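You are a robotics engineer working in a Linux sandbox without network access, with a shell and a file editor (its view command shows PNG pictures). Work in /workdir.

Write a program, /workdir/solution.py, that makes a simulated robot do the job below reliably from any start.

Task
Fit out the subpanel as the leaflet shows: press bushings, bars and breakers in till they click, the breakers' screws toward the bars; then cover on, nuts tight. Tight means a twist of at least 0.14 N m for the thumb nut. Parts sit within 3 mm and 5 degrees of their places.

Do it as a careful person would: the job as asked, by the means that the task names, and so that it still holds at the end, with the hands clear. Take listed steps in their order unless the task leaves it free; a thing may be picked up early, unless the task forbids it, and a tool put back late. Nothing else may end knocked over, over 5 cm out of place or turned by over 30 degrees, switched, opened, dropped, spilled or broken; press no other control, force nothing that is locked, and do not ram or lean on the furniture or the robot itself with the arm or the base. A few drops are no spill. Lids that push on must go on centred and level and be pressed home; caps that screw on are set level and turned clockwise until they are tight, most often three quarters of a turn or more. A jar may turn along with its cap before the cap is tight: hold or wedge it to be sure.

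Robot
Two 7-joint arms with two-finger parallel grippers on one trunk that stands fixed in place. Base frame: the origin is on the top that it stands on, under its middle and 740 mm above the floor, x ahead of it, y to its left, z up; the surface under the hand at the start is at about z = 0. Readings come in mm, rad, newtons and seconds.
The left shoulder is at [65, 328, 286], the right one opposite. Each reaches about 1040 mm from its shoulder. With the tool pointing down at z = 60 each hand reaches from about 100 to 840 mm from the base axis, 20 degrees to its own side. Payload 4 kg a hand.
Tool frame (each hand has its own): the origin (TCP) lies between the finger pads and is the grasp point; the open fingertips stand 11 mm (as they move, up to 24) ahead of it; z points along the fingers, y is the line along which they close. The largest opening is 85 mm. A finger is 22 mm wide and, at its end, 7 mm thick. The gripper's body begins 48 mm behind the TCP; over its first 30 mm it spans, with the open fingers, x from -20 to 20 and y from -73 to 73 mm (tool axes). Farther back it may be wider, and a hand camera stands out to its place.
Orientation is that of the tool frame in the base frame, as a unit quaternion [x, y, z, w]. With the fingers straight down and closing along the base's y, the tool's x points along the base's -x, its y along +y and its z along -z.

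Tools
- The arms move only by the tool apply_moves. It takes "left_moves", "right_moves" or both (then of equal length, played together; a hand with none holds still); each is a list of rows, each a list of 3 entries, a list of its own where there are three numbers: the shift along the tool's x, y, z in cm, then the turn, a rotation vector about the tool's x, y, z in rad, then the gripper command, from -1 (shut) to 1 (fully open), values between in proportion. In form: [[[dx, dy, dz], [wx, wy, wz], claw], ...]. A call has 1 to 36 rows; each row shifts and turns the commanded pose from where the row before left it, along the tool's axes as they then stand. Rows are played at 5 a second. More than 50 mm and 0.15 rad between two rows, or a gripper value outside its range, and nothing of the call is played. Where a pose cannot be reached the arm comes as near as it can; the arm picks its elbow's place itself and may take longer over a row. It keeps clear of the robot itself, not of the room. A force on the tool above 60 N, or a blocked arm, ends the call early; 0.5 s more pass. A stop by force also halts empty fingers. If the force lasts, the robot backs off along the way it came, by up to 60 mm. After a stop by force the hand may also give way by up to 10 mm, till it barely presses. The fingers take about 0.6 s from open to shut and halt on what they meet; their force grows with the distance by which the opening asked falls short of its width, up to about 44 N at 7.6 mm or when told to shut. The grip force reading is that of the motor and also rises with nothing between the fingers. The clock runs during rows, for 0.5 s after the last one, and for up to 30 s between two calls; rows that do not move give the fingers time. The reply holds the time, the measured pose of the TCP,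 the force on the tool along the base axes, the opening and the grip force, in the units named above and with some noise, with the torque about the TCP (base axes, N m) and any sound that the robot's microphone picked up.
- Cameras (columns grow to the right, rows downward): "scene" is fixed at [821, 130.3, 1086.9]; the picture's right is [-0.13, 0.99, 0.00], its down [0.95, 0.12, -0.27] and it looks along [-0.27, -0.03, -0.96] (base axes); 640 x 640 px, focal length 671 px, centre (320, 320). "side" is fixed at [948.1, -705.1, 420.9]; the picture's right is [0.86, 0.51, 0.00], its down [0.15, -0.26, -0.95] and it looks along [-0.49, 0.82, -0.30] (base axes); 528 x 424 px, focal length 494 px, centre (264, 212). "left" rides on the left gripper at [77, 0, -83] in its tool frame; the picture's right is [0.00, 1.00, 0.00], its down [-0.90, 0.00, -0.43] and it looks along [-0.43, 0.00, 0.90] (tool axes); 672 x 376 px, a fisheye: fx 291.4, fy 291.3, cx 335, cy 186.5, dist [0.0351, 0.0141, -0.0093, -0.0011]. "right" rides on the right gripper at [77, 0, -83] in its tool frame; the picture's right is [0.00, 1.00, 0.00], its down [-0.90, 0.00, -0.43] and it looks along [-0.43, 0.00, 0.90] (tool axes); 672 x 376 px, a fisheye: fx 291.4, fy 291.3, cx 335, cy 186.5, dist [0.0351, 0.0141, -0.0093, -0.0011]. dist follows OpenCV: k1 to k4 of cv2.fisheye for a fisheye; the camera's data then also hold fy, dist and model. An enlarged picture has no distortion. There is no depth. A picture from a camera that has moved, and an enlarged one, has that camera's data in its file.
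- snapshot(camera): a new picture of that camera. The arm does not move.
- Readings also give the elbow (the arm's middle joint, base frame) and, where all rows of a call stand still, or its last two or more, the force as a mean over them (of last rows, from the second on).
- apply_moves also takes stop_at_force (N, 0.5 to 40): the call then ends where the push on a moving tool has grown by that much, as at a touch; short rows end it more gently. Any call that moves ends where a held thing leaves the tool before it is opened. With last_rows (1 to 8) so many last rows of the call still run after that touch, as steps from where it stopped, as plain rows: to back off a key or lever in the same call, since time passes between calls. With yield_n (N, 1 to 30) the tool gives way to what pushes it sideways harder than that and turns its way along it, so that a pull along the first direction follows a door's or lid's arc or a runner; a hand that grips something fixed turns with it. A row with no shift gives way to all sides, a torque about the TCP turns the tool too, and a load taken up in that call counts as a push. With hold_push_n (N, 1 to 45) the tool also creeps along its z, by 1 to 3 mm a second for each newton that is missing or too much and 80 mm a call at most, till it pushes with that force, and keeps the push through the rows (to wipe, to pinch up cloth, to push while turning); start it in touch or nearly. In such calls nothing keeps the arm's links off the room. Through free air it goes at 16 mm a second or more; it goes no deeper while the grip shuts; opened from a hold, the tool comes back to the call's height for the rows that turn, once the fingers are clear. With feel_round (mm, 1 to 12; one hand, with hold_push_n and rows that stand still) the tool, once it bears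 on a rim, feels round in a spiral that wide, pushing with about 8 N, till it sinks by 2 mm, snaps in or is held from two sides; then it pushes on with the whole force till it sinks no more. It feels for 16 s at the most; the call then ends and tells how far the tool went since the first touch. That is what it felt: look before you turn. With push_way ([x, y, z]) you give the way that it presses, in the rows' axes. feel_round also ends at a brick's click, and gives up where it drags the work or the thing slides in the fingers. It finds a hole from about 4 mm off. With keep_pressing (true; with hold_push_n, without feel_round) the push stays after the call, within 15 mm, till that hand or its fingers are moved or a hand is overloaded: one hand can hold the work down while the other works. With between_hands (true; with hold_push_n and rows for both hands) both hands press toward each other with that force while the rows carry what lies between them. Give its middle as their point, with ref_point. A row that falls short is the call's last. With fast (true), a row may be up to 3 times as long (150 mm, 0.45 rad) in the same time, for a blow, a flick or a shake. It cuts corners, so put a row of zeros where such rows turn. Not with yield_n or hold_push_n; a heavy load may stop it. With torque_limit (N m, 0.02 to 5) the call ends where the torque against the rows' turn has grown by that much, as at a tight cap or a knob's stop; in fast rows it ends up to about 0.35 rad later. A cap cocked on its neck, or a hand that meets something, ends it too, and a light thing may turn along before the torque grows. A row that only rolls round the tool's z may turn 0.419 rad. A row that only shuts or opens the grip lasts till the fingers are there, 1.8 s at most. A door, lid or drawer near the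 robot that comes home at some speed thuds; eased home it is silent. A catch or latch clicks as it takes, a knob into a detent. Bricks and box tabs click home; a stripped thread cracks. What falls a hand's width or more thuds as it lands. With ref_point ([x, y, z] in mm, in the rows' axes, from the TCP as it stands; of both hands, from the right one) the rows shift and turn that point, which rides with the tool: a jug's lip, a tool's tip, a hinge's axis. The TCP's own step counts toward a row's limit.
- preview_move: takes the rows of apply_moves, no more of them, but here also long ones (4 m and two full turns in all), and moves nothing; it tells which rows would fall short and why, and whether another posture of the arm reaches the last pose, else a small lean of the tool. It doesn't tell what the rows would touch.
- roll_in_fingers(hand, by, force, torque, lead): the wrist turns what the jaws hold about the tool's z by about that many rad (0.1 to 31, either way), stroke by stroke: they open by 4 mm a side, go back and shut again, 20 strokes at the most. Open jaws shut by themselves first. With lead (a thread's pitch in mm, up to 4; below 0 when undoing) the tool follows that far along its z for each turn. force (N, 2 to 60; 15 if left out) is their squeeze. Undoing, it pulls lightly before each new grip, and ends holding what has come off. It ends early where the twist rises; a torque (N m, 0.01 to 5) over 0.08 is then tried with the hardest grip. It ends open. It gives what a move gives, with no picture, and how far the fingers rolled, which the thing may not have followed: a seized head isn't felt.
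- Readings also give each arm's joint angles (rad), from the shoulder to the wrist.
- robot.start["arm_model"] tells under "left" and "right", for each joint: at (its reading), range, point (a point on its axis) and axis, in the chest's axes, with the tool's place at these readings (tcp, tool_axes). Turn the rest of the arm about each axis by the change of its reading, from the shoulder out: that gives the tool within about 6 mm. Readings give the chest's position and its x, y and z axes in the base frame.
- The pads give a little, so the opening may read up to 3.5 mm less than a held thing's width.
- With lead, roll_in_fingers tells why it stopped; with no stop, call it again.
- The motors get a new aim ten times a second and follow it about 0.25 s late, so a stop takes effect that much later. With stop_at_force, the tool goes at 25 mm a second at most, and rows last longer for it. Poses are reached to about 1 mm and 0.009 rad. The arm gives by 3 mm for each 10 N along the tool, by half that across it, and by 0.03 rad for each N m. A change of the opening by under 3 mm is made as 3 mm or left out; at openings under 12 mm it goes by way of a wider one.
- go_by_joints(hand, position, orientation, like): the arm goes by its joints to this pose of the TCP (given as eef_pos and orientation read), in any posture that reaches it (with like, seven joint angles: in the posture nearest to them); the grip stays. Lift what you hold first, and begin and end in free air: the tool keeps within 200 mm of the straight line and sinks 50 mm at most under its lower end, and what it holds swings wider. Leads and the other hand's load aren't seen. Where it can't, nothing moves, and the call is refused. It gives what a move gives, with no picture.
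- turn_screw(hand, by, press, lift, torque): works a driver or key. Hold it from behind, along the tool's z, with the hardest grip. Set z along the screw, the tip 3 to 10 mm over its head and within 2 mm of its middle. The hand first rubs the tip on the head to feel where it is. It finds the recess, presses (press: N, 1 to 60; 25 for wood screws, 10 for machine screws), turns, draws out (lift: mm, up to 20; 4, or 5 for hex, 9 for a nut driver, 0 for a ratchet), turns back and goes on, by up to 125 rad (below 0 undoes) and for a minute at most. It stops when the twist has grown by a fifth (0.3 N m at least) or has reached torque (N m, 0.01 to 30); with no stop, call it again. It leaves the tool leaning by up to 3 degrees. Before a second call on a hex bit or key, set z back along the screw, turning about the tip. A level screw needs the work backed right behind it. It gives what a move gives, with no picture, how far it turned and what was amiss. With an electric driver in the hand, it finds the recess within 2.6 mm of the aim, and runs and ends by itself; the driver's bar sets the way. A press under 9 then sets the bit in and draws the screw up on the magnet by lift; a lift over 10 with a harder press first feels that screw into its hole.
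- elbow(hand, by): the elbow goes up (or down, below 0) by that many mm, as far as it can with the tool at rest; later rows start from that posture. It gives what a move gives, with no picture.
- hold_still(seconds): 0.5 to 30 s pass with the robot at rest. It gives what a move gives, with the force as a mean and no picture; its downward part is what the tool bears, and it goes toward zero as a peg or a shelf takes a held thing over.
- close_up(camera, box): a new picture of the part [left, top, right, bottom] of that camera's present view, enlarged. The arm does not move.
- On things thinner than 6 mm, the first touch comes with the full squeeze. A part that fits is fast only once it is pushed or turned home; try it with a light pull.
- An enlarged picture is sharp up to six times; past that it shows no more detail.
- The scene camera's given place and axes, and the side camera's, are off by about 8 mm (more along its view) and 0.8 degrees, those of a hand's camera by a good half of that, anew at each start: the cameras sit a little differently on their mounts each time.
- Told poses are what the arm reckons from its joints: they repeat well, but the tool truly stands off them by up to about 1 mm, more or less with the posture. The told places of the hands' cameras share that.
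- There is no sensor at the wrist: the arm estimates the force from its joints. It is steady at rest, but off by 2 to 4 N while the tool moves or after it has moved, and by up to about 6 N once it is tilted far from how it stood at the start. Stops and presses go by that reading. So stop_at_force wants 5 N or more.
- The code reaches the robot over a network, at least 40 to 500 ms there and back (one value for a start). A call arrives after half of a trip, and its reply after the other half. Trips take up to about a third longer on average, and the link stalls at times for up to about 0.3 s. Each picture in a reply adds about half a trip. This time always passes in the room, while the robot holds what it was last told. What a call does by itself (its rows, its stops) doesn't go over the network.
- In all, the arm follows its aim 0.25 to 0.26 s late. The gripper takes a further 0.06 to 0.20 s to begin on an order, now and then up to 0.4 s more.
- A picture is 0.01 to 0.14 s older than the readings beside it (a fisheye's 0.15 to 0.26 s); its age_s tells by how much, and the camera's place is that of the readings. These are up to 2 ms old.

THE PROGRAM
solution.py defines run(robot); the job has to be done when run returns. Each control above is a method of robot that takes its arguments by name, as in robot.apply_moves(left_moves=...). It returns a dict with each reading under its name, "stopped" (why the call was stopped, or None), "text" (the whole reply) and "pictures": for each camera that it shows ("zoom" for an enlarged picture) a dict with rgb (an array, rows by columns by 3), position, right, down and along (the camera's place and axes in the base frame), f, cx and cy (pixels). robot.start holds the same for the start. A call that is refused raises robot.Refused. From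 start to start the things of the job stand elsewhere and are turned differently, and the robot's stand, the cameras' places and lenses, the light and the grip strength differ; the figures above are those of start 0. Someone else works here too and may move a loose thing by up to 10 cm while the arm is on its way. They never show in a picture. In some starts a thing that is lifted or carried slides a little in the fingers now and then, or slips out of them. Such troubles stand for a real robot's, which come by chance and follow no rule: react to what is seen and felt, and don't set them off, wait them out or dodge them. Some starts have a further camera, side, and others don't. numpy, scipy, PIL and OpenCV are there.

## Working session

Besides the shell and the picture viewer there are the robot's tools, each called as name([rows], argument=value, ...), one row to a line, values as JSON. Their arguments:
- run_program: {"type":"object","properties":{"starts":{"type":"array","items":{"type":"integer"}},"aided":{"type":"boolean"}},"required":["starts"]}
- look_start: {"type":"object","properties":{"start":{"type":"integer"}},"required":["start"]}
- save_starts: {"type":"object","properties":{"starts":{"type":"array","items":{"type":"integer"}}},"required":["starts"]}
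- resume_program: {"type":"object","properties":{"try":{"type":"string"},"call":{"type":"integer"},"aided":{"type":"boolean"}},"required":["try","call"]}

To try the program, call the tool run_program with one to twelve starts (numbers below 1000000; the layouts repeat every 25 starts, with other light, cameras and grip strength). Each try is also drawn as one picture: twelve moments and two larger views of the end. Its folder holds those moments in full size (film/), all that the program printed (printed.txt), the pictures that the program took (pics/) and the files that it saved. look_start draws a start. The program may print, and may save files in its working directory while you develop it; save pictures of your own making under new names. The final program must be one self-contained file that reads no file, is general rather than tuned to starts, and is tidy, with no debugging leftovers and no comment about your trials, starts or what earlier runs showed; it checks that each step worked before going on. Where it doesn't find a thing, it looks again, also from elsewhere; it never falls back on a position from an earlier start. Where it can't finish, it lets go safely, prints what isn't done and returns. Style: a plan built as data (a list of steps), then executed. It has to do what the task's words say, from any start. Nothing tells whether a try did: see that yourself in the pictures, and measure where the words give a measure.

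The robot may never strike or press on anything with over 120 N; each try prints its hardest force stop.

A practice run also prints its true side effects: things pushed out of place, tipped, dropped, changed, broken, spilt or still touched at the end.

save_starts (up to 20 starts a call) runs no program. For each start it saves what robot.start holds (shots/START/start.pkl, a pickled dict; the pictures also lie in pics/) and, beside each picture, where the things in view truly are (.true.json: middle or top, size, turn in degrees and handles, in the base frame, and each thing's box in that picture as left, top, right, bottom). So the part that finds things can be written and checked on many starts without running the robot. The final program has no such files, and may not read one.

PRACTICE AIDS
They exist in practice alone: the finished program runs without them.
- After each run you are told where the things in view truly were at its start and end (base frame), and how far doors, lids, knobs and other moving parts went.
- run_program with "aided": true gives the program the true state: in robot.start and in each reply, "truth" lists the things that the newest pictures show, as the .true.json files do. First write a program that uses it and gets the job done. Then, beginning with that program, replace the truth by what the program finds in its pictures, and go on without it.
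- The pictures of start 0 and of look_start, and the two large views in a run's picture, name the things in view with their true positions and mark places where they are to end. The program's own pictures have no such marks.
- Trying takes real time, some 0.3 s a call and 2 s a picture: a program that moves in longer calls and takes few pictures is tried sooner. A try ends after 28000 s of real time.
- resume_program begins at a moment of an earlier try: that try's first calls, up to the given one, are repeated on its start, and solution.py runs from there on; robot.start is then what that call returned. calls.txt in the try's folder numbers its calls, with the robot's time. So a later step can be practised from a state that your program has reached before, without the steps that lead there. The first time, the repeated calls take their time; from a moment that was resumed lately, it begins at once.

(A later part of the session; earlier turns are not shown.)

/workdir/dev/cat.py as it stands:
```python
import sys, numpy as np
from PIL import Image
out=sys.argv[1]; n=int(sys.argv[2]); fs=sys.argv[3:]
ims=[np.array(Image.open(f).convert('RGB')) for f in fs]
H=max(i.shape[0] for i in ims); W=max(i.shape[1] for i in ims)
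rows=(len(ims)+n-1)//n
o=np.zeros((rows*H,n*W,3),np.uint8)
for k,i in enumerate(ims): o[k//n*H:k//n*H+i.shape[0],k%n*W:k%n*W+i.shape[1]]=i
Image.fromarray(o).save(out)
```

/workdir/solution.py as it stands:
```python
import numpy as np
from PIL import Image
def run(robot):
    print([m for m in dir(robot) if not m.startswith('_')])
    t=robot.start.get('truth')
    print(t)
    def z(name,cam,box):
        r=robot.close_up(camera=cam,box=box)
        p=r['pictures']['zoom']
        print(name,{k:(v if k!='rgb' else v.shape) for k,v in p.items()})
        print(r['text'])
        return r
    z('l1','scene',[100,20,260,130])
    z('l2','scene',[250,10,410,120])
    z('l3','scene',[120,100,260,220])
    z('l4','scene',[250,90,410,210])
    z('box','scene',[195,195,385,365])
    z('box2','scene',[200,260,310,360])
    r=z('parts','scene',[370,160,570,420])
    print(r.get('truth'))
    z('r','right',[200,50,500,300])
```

View /workdir/dev/a.png

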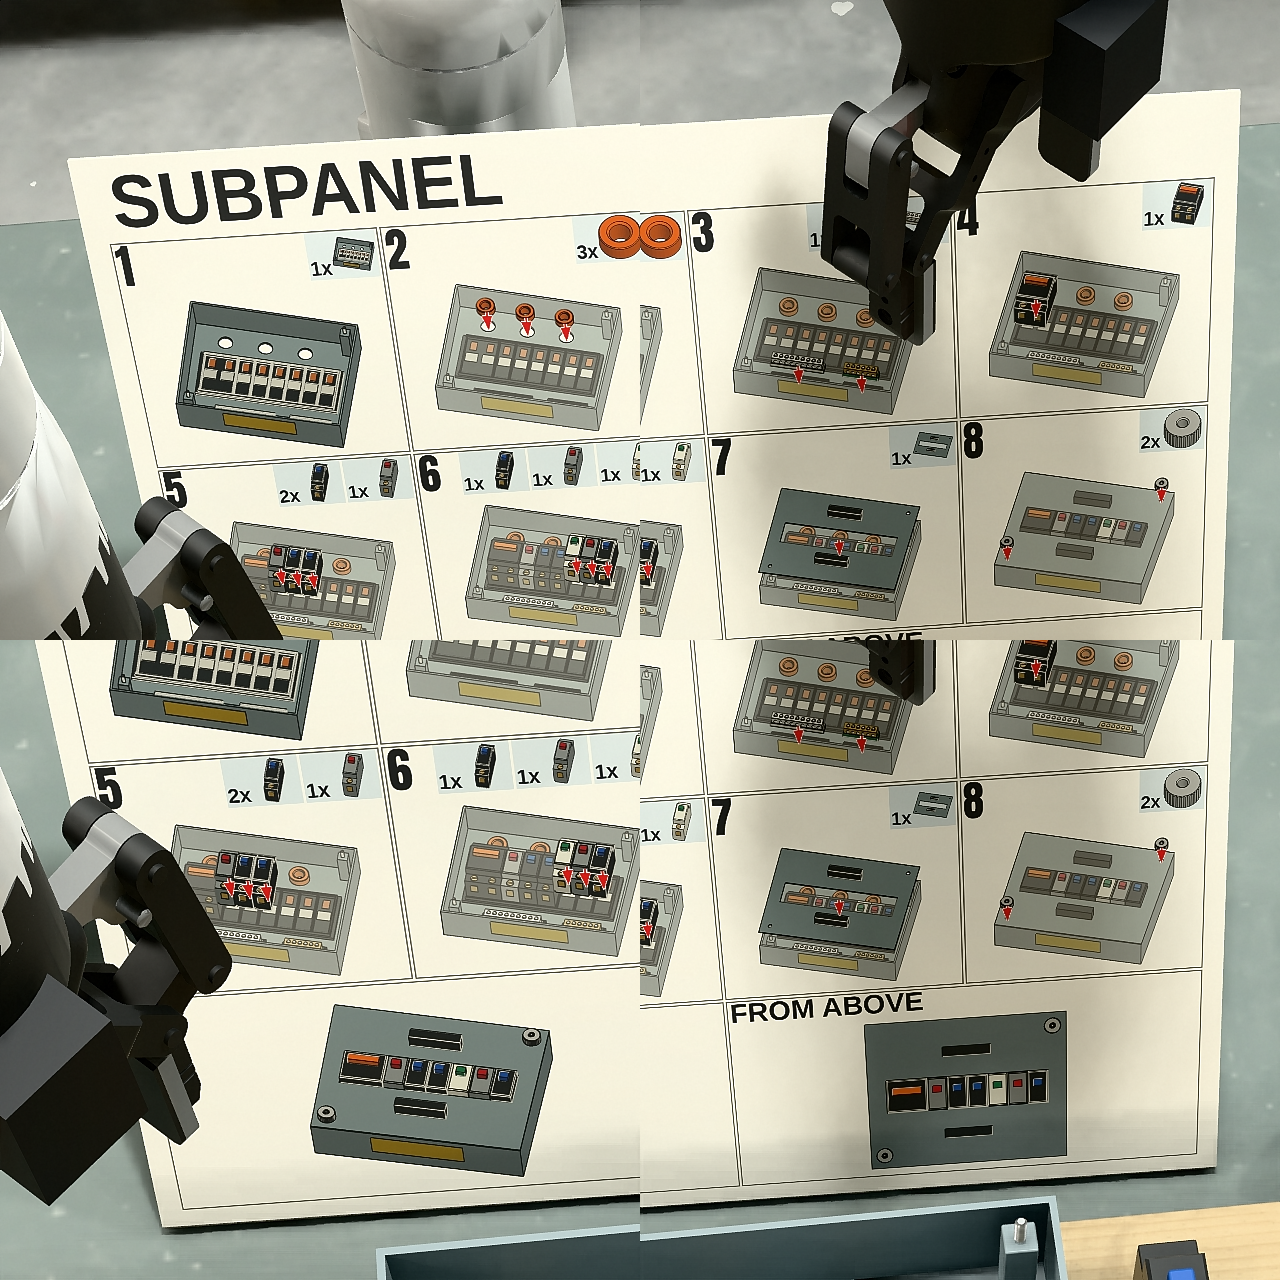

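View /workdir/dev/b.png

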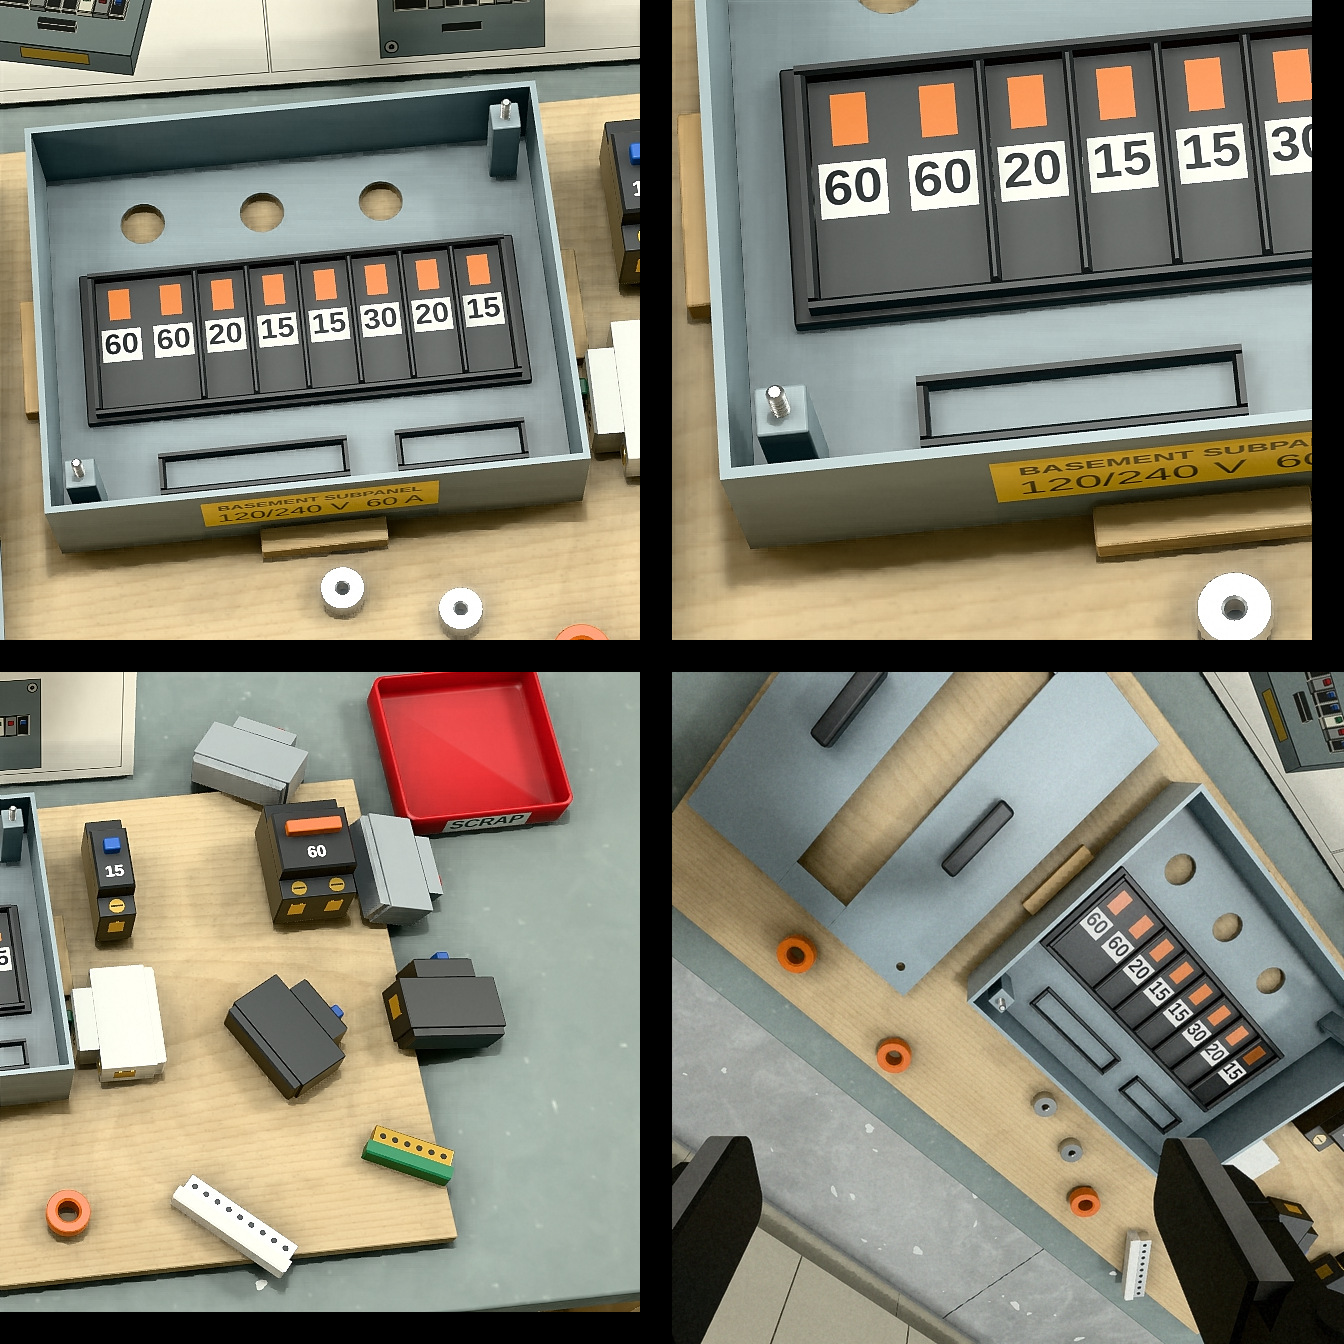

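```bash
cd /workdir; python3 -m pip list 2>/dev/null | head -40; cat > dev/base.py <<'E'
import time
import numpy as np
import cv2
from scipy.spatial.transform import Rotation as Rot

def pose(R=None,p=(0,0,0)):
    T=np.eye(4)
    if R is not None: T[:3,:3]=R
    T[:3,3]=p
    return T
def rv(v): return Rot.from_rotvec(v).as_matrix()
def down(p,yaw=0,pitch=0,roll=0):
    return pose(rv([0,0,np.radians(yaw)])@np.diag([-1.,1,-1])@rv([0,np.radians(pitch),0])@rv([np.radians(roll),0,0]),p)
class B:
    def __init__(s,robot):
        s.r=robot; s.last=robot.start; s.claw={'left':1,'right':1}
    def T(s,h): return pose(Rot.from_quat(s.last[h+'_orientation']).as_matrix(),s.last[h+'_eef_pos'])
    def call(s,name,show=False,**k):
        t=time.time()
        r=getattr(s.r,name)(**k)
        if 'left_eef_pos' in r: s.last=r
        print(name,'%.1fs'%(time.time()-t),list(r.get('pictures',{})),r.get('stopped'))
        if show: print(r['text'])
        return r
    def rows(s,A,Bb,claw,step=40,astep=.14):
        d=Bb[:3,3]-A[:3,3]; w=Rot.from_matrix(A[:3,:3].T@Bb[:3,:3]).as_rotvec()
        n=int(max(1,np.ceil(np.linalg.norm(d)/step),np.ceil(np.linalg.norm(w)/astep)))
        out=[]
        for i in range(n):
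            R=A[:3,:3]@rv(w*i/n)
            out.append([list(R.T@d/n/10),list(w/n),claw])
        return out
    def line(s,h,T,claw=None,step=40,show=False,**k):
        if claw is not None: s.claw[h]=claw
        rows=s.rows(s.T(h),T,s.claw[h],step)
        for i in range(0,len(rows),36):
            r=s.call('apply_moves',show,**{h+'_moves':rows[i:i+36]},**k)
        E=np.linalg.inv(T)@s.T(h)
        print('   err',np.round(s.T(h)[:3,3]-T[:3,3],2),np.round(np.degrees(Rot.from_matrix(E[:3,:3]).as_rotvec()),2),s.last[h+'_joint angles'],'F',s.last[h+'_contact_force'],s.last[h+'_grip_width'])
        return r
    def joints(s,h,T,like=None,show=False):
        k={} if like is None else {'like':list(like)}
        r=s.call('go_by_joints',show,hand=h,position=list(T[:3,3]),orientation=list(Rot.from_matrix(T[:3,:3]).as_quat()),**k)
        E=np.linalg.inv(T)@s.T(h)
        print('   err',np.round(s.T(h)[:3,3]-T[:3,3],2),np.round(np.degrees(Rot.from_matrix(E[:3,:3]).as_rotvec()),2),s.last[h+'_joint angles'])
        return r
    def zoom(s,cam,box): return s.call('close_up',camera=cam,box=[int(b) for b in box])
E
cat dev/base.py > solution.py; cat >> solution.py <<'E'
def run(robot):
    b=B(robot)
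    b.line('right',down([400,-400,340]),show=True)
    b.line('left',down([470,50,200]))
    b.zoom('left',[185,36,485,336])
    b.joints('left',down([435,0,200],-90),show=True)
    b.zoom('left',[185,36,485,336])
    b.joints('left',down([435,100,200],90))
    b.zoom('left',[185,36,485,336])
    b.joints('left',down([400,50,200],180))
    b.zoom('left',[185,36,485,336])
    r=b.call('preview_move',True,left_moves=[[[0,0,-10],[0,0,1],1],[[60,0,0],[0,0,0],1]])
    print({k:v for k,v in r.items()})
    b.call('hold_still',True,seconds=0.5)
    b.call('snapshot',True,camera='left')
E
```

```text
(no output)
```

run_program(starts=[0], aided=true)

```text
start 0: the program ran to its end; ended at 34 s after 12 calls; force stops 0; side effects: none; picture: runs/004_start0/film.png
truly, at the start (base frame, mm): subpanel cover middle [455.0, -202.0, 36.0], turned 180.0 degrees; cable bushing middle [627.0, -117.0, 22.0], turned 78.0 degrees; cable bushing middle [610.0, 10.0, 22.0], turned 90.0 degrees; cable bushing middle [621.0, -38.0, 22.0], turned 8.0 degrees; neutral terminal bar middle [610.0, 255.0, 25.0], turned 90.0 degrees; ground terminal bar middle [648.0, 372.0, 21.0], turned -142.0 degrees; double breaker middle [390.0, 355.0, 47.0], turned 90.0 degrees; grey single breaker middle [287.0, 309.0, 20.0], turned 180.0 degrees; black single breaker middle [515.0, 330.0, 47.0], turned 90.0 degrees; black single breaker middle [390.0, 220.0, 47.0], turned 90.0 degrees; white single breaker middle [515.0, 220.0, 47.0], turned 90.0 degrees; grey single breaker middle [497.0, 467.0, 12.0], turned -31.0 degrees; black single breaker middle [515.0, 275.0, 47.0], turned 90.0 degrees; thumb nut middle [603.0, 79.0, 20.0], turned -168.0 degrees; thumb nut middle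 [610.0, 177.0, 20.0], turned 90.0 degrees; leaflet middle [181.0, -25.0, 133.0], turned 88.0 degrees
truly, at the end (base frame, mm): subpanel cover middle [455.0, -202.0, 36.0], turned 180.0 degrees; cable bushing middle [627.0, -117.0, 22.0], turned 78.0 degrees; cable bushing middle [610.0, 10.0, 22.0], turned 90.0 degrees; cable bushing middle [621.0, -38.0, 22.0], turned 8.0 degrees; neutral terminal bar middle [610.0, 255.0, 25.0], turned 90.0 degrees; ground terminal bar middle [648.0, 372.0, 21.0], turned -142.0 degrees; double breaker middle [390.0, 355.0, 47.0], turned 90.0 degrees; grey single breaker middle [287.0, 309.0, 20.0], turned 180.0 degrees; black single breaker middle [515.0, 330.0, 47.0], turned 90.0 degrees; black single breaker middle [390.0, 220.0, 47.0], turned 90.0 degrees; white single breaker middle [515.0, 220.0, 47.0], turned 90.0 degrees; grey single breaker middle [497.0, 467.0, 12.0], turned -31.0 degrees; black single breaker middle [515.0, 275.0, 47.0], turned 90.0 degrees; thumb nut middle [603.0, 79.0, 20.0], turned -168.0 degrees; thumb nut middle [610.0, 177.0, 20.0], turned 90.0 degrees; subpanel box middle [435.0, 50.0, 49.0], turned 90.0 degrees
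'yaw': 90.0, 'tilt': 0, 'foot_top_z': [14.0, 35.0]}, {'name': 'ground terminal bar', 'centre': [648.0, 372.0, 21.0], 'size': [56.0, 14.0, 21.0], 'yaw': -142.0, 'tilt': 94, 'foot_top_z': [13.0, 29.0]}, {'name': 'double breaker', 'centre': [390.0, 355.0, 47.0], 'size': [50.0, 72.0, 65.0], 'yaw': 90.0, 'tilt': 0, 'foot_top_z': [14.0, 79.0]}, {'name': 'grey single breaker', 'centre': [287.0, 309.0, 20.0], 'size': [25.0, 72.0, 65.0], 'yaw': 180.0, 'tilt': 101, 'foot_top_z': [-4.0, 43.0]}, {'name': 'black single breaker', 'centre': [515.0, 330.0, 47.0], 'size': [25.0, 72.0, 65.0], 'yaw': 90.0, 'tilt': 0, 'foot_top_z': [14.0, 79.0]}, {'name': 'black single breaker', 'centre': [390.0, 220.0, 47.0], 'size': [25.0, 72.0, 65.0], 'yaw': 90.0, 'tilt': 0, 'foot_top_z': [14.0, 79.0]}, {'name': 'white single breaker', 'centre': [515.0, 220.0, 47.0], 'size': [25.0, 72.0, 65.0], 'yaw': 90.0, 'tilt': 0, 'foot_top_z': [14.0, 79.0]}, {'name': 'grey single breaker', 'centre': [497.0, 467.0, 12.0], 'size': [25.0, 72.0, 65.0], 'yaw': -31.0, 'tilt': 90, 'foot_top_z': [0.0, 25.0]}, {'name': 'black single breaker', 'centre': [515.0, 275.0, 47.0], 'size': [25.0, 72.0, 65.0], 'yaw': 90.0, 'tilt': 0, 'foot_top_z': [14.0, 79.0]}, {'name': 'thumb nut', 'centre': [603.0, 79.0, 20.0], 'size': [21.0, 20.0, 11.0], 'yaw': -168.0, 'tilt': 0, 'foot_top_z': [14.0, 25.0]}, {'name': 'thumb nut', 'centre': [610.0, 177.0, 20.0], 'size': [21.0, 20.0, 11.0], 'yaw': 90.0, 'tilt': 0, 'foot_top_z': [14.0, 25.0]}, {'name': 'subpanel box', 'centre': [435.0, 50.0, 49.0], 'size': [250.0, 200.0, 69.0], 'yaw': 90.0, 'tilt': 0, 'foot_top_z': [14.0, 83.0]}], 'pictures': {}}
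hold_still 1.6s [] None
time_s: 33.5
left_eef_pos: [400.1, 49.9, 199.7]
left_orientation: [1.0, 0.002, 0.0, 0.0]
left_contact_force: [0.9, 1.9, -0.3]
left_mean force: [0.88, 1.85, -0.39]
left_ft_torque: [-0.18, 0.21, -0.06]
left_grip_width: 85.0
left_finger_force: 0.1
left_joint angles: [0.834, 0.417, 0.209, 1.696, -0.098, 1.037, -0.595]
left_elbow: [179.1, 206.0, 670.2]
right_eef_pos: [399.9, -399.6, 339.3]
right_orientation: [0.0, 1.0, 0.0, 0.0]
right_contact_force: [-1.7, 0.2, 0.0]
right_mean force: [-1.69, 0.29, -0.04]
right_ft_torque: [0.05, -0.33, -0.13]
right_grip_width: 85.0
right_finger_force: 0.1
right_joint angles: [-1.192, 0.269, -1.248, 1.635, 0.257, 1.424, 3.058]
right_elbow: [90.1, -431.9, 692.9]
chest position: [0.0, -0.1, 285.9]
chest axes: [[1.0, 0.0, 0.0], [0.0, 1.0, 0.0], [0.0, 0.0, 1.0]]
snapshot 1.1s ['left'] None
taken
```

View /workdir/runs/004_start0/film.png

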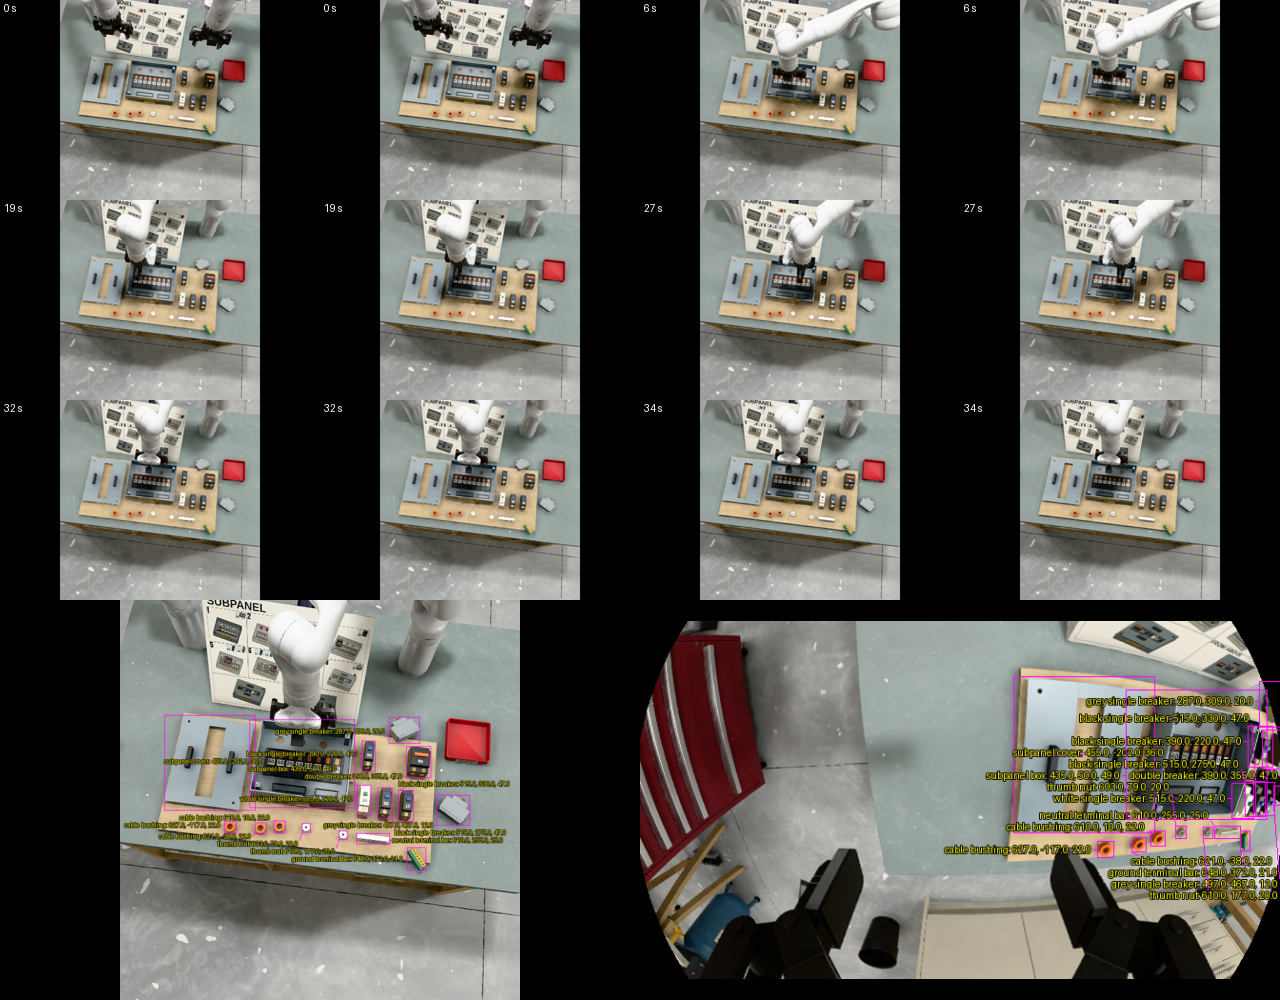

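```bash
cd /workdir; P=runs/004_start0/pics; python3 dev/cat.py dev/a.png 2 $P/0*_zoom.png; cat $P/004_zoom.json; cat runs/004_start0/calls.txt; python3 - <<'E'
import importlib
for m in ['numba','torch','sklearn','skimage','matplotlib','jax','cffi']:
    print(m, importlib.util.find_spec(m) is not None)
E
```

```text
{"position": [391.8, 50.6, 282.2], "right": [0.0011, 1.0, -0.0002], "down": [0.9024, -0.0008, 0.4311], "along": [0.431, -0.0006, -0.9024], "f": 548.5, "cx": 335.8, "cy": 337.2, "age_s": 0.167}1 3.9 s apply_moves
2 6.4 s apply_moves
3 6.6 s close_up
4 18.7 s go_by_joints
5 18.9 s close_up
6 27.1 s go_by_joints
7 27.3 s close_up
8 31.8 s go_by_joints
9 32.0 s close_up
10 32.3 s preview_move
11 33.5 s hold_still
12 33.8 s snapshotTraceback (most recent call last):
  File "<stdin>", line 3, in <module>
AttributeError: module 'importlib' has no attribute 'util'
```

View /workdir/dev/a.png

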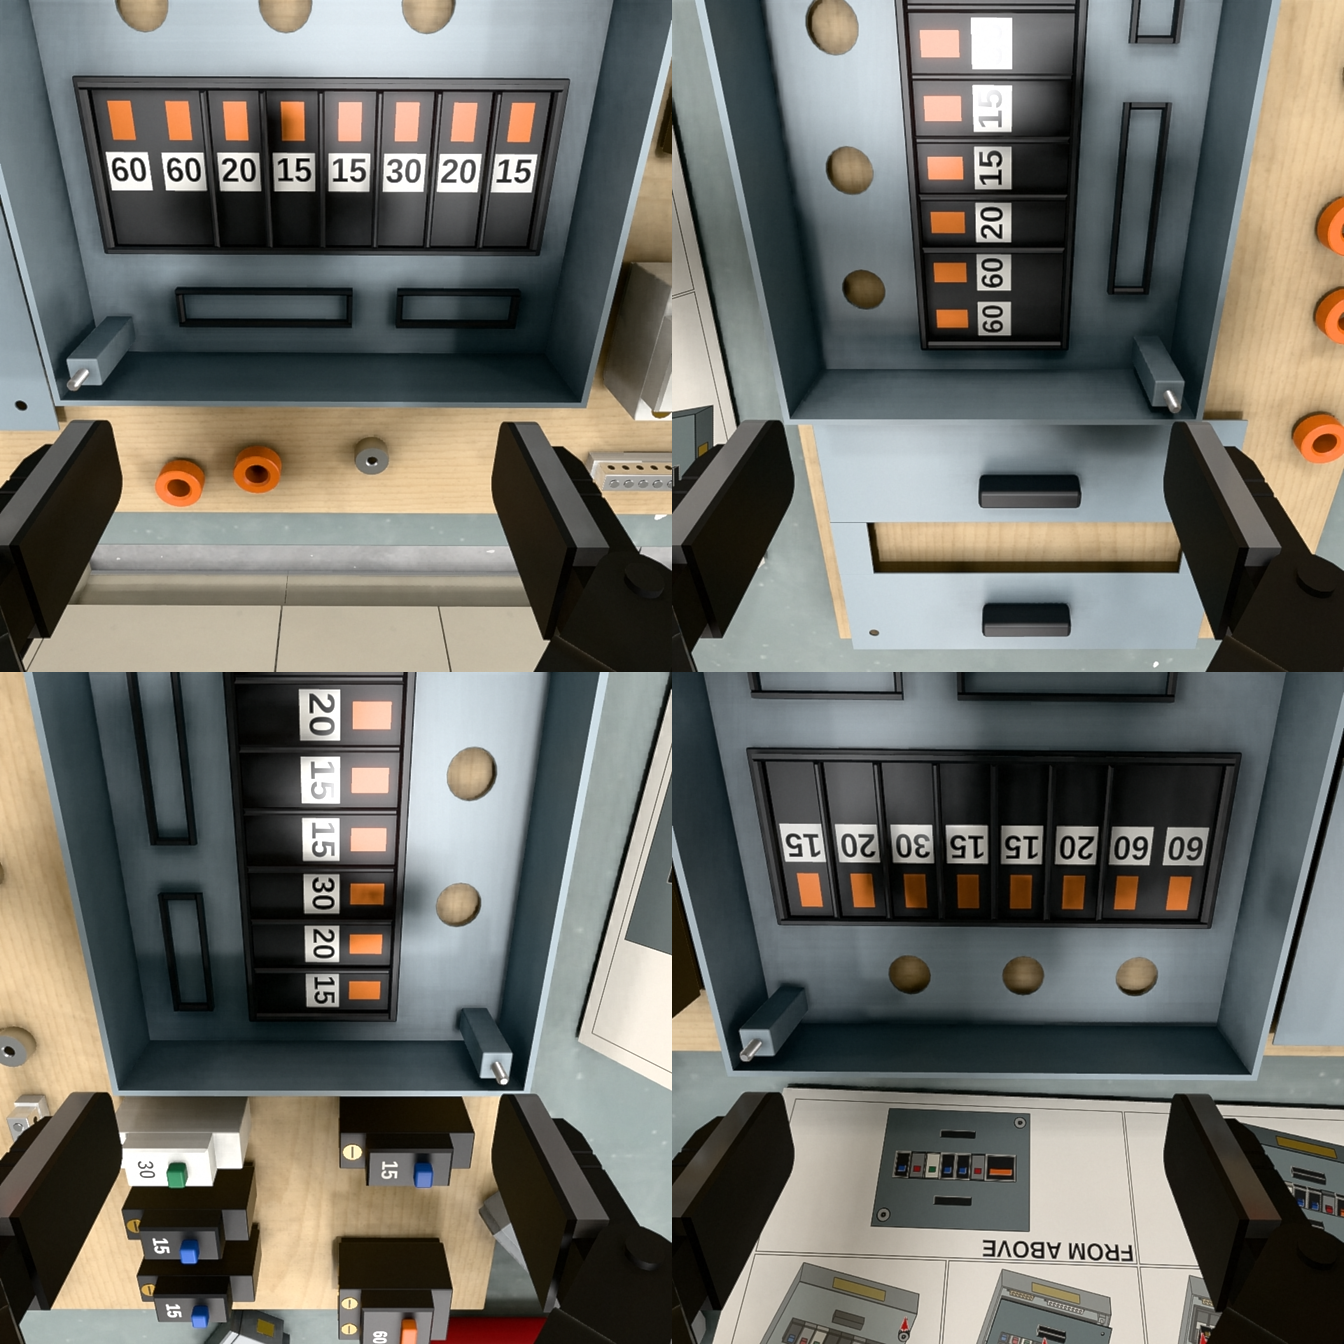

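```bash
cd /workdir; cat >> dev/base.py <<'E'
import pickle
DATA=[]
def proj(p,X):
    d=np.asarray(X,float)-p['position']
    c=np.stack([d@p['right'],d@p['down'],d@p['along']],-1)
    if p.get('model')=='fisheye':
        r=np.hypot(c[...,0],c[...,1]); th=np.arctan2(r,c[...,2]); k=p['dist']
        td=th*(1+k[0]*th**2+k[1]*th**4+k[2]*th**6+k[3]*th**8)
        return np.stack([p['cx']+p['f']*td*c[...,0]/r,p['cy']+p['fy']*td*c[...,1]/r],-1)
    return np.stack([p['cx']+p['f']*c[...,0]/c[...,2],p['cy']+p['f']*c[...,1]/c[...,2]],-1)
def shot(b,name,cam,X,rad):
    p=dict(b.r.start['pictures'][cam])
    if cam in('left','right'):
        T=b.T(cam); p['position']=T[:3,:3]@[77,0,-83]+T[:3,3]; p['right']=T[:3,1]; p['down']=T[:3,:3]@[-.9026,0,-.4305]; p['along']=T[:3,:3]@[-.4305,0,.9026]
    u=proj(p,X); h=rad*p['f']/np.linalg.norm(np.array(X)-p['position'])
    H,W=p['rgb'].shape[:2]
    r=b.zoom(cam,[max(0,u[0]-h),max(0,u[1]-h),min(W,u[0]+h),min(H,u[1]+h)])
    DATA.append(dict(name=name,cam=cam,pic=r['pictures']['zoom'],left=b.T('left'),right=b.T('right'),w=(b.last['left_grip_width'],b.last['right_grip_width'])))
    pickle.dump(DATA,open('data.pkl','wb'))
def aim(X,yaw,dist,pitch=0):
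    T=down([0,0,0],yaw,pitch); a=T[:3,:3]@[-.4305,0,.9026]
    T[:3,3]=np.array(X)-a*dist-T[:3,:3]@[77,0,-83]
    return T
E
cat dev/base.py > solution.py; cat >> solution.py <<'E'
def run(robot):
    b=B(robot)
    b.joints('right',aim([455,-202,30],0,330))
    shot(b,'cover0','right',[455,-202,30],170)
    b.line('right',aim([455,-202,30],90,330))
    shot(b,'cover90','right',[455,-202,30],170)
    b.line('right',down([400,-400,340],90))
    shot(b,'sidecover','side',[455,-202,30],170)
    shot(b,'sidebush','side',[620,-60,20],90)
    shot(b,'sidebar','side',[620,290,20],110)
    shot(b,'scenebox','scene',[435,50,30],150)
    b.joints('left',aim([497,467,20],-31+90,220),like=[0.8,0.4,0.2,1.7,0,1,-0.6])
    shot(b,'lying','left',[497,467,20],60)
    b.line('left',aim([497,467,20],180,220))
    shot(b,'lying2','left',[497,467,20],60)
    b.line('left',aim([515,275,50],180,220))
    shot(b,'up180','left',[515,275,50],90)
    shot(b,'nbar180','left',[610,255,25],55)
    b.line('left',aim([390,355,50],180,220))
    shot(b,'dbl180','left',[390,355,50],60)
    b.line('left',aim([390,355,50],90,220))
    shot(b,'dbl90','left',[390,355,50],60)
    b.line('left',aim([515,220,50],90,220))
    shot(b,'wh90','left',[515,220,50],60)
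    b.line('left',aim([620,320,20],90,220))
    shot(b,'gbar90','left',[648,372,20],45)
    shot(b,'nbar90','left',[610,255,25],55)
    b.line('left',aim([620,320,20],10,220))
    shot(b,'gbar0','left',[648,372,20],45)
    shot(b,'nbar0','left',[610,255,25],55)
    b.line('left',aim([610,40,20],10,220))
    shot(b,'bush','left',[610,10,22],25)
    shot(b,'nut','left',[603,79,20],25)
    for yaw in (121,31):
        b.line('left',down([650,-150,200],yaw))
        shot(b,'g%d'%yaw,'side',[650,-150,350],200)
        shot(b,'gz%d'%yaw,'side',[650,-150,250],100)
    b.line('left',down([650,-150,200],121),claw=0)
    shot(b,'ghalf','side',[650,-150,250],100)
    b.call('apply_moves',left_moves=[[[0,0,0],[0,0,0],-1]])
    shot(b,'gshut','side',[650,-150,250],100)
    print('.'*3000)
E
```

```text
(no output)
```

run_program(starts=[0])

```text
start 0: the program ran to its end; ended at 45 s after 41 calls; force stops 0; side effects: none; picture: runs/005_start0/film.png
truly, at the start (base frame, mm): subpanel cover middle [455.0, -202.0, 36.0], turned 180.0 degrees; cable bushing middle [627.0, -117.0, 22.0], turned 78.0 degrees; cable bushing middle [610.0, 10.0, 22.0], turned 90.0 degrees; cable bushing middle [621.0, -38.0, 22.0], turned 8.0 degrees; neutral terminal bar middle [610.0, 255.0, 25.0], turned 90.0 degrees; ground terminal bar middle [648.0, 372.0, 21.0], turned -142.0 degrees; double breaker middle [390.0, 355.0, 47.0], turned 90.0 degrees; grey single breaker middle [287.0, 309.0, 20.0], turned 180.0 degrees; black single breaker middle [515.0, 330.0, 47.0], turned 90.0 degrees; black single breaker middle [390.0, 220.0, 47.0], turned 90.0 degrees; white single breaker middle [515.0, 220.0, 47.0], turned 90.0 degrees; grey single breaker middle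 [497.0, 467.0, 12.0], turned -31.0 degrees; black single breaker middle [515.0, 275.0, 47.0], turned 90.0 degrees; thumb nut middle [603.0, 79.0, 20.0], turned -168.0 degrees; thumb nut middle [610.0, 177.0, 20.0], turned 90.0 degrees; leaflet middle [181.0, -25.0, 133.0], turned 88.0 degrees
truly, at the end (base frame, mm): subpanel cover middle [455.0, -202.0, 36.0], turned 180.0 degrees; cable bushing middle [627.0, -117.0, 22.0], turned 78.0 degrees; cable bushing middle [610.0, 10.0, 22.0], turned 90.0 degrees; cable bushing middle [621.0, -38.0, 22.0], turned 8.0 degrees; neutral terminal bar middle [610.0, 255.0, 25.0], turned 90.0 degrees; ground terminal bar middle [648.0, 372.0, 21.0], turned -142.0 degrees; double breaker middle [390.0, 355.0, 47.0], turned 90.0 degrees; grey single breaker middle [287.0, 309.0, 20.0], turned 180.0 degrees; black single breaker middle [515.0, 330.0, 47.0], turned 90.0 degrees; black single breaker middle [390.0, 220.0, 47.0], turned 90.0 degrees; white single breaker middle [515.0, 220.0, 47.0], turned 90.0 degrees; grey single breaker middle [497.0, 467.0, 12.0], turned -31.0 degrees; black single breaker middle [515.0, 275.0, 47.0], turned 90.0 degrees; thumb nut middle [603.0, 79.0, 20.0], turned -168.0 degrees; thumb nut middle [610.0, 177.0, 20.0], turned 90.0 degrees; subpanel board middle [485.0, 50.0, 13.0], turned 90.0 degrees
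................................................................................................................................................................................................................................................................................................................................................................................................................................................................................................................................................................................................................................................................................................................................................................................................................................................................................................................................................................................................................................................................................................................................................................................................................................................................................................................................................................................................................................................................................................................................................................................................................................................................................................................................................................................................................................................................................................................................................................................................................................................................................................................................................................................................................................................................................................................................................................................................................................................................................................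...................................................................................................
```

```bash
cd /workdir; ls runs/005_start0; grep err runs/005_start0/printed.txt | cut -c1-60 | head -30; cat > dev/show.py <<'E'
import pickle,sys,numpy as np,cv2
from PIL import Image
D=pickle.load(open(sys.argv[1],'rb'))
names=sys.argv[4:]; n=int(sys.argv[3])
ims=[]
for nm in names:
    d=[d for d in D if d['name']==nm][0]; im=d['pic']['rgb'].copy(); cv2.putText(im,nm,(5,20),0,.6,(255,255,0),2); ims.append(im)
H=max(i.shape[0] for i in ims); W=max(i.shape[1] for i in ims)
rows=(len(ims)+n-1)//n
o=np.zeros((rows*H,n*W,3),np.uint8)
for k,i in enumerate(ims): o[k//n*H:k//n*H+i.shape[0],k%n*W:k%n*W+i.shape[1]]=i
Image.fromarray(o).save(sys.argv[2])
E
cp runs/005_start0/data.pkl dev/d5.pkl; python3 dev/show.py dev/d5.pkl dev/a.png 3 lying lying2 up180 dbl180 dbl90 wh90; python3 dev/show.py dev/d5.pkl dev/b.png 3 nbar180 nbar90 gbar90 gbar0 bush nut;  python3 dev/show.py dev/d5.pkl dev/c.png 3 g121 g31 gz121 gz31 ghalf gshut sidecover sidebush sidebar
```

```text
calls.txt
data.pkl
film
film.png
pics
printed.txt
solution.py
   err [-0.33 -0.5  -0.46] [0.   0.23 0.  ] [-0.227, 0.253, 
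   err [-9.5   9.46  0.04] [ 0.32 -0.   12.5 ] [-0.485, 1.29
   err [ 43.5 141.  -93.8] [ 0.32  0.16 12.5 ] [-0.489, 1.29
   err [ 0.32  0.18 -0.37] [-0.06  0.1   0.18] [2.068, -1.10
   err [-0.41  0.1   0.23] [ 0.23  0.34 -0.23] [2.166, -0.85
   err [-0.01 -1.3  -0.07] [-0.   -0.23 -0.11] [2.583, -0.79
   err [ 0.29  1.8  -0.07] [-0.11 -0.23 -0.  ] [2.124, -0.60
   err [-0.5   0.21  0.63] [0.32 0.32 0.4 ] [2.11, -0.906, 1
   err [ 0.1  -0.89 -2.27] [-0.4  -0.24 -0.08] [2.672, -0.98
   err [1.   0.71 2.23] [ 0.24 -0.08 -0.  ] [2.595, -1.124, 
   err [-0.16  0.78 -0.17] [ 0.26 -0.32 -0.1 ] [2.52, -1.23,
   err [ 0.84 30.78 -0.37] [ 0.09  0.24 -0.21] [3.06, -1.26,
   err [-55.7 218.1 -64.7] [ -0.28   0.32 110.33] [3.06, -1.
   err [-54.6 217.4 -63.8] [ 0.02  0.36 19.75] [3.063, -1.24
   err [-54.7 217.4 -64. ] [ -0.28   0.31 109.29] [3.063, -1
```

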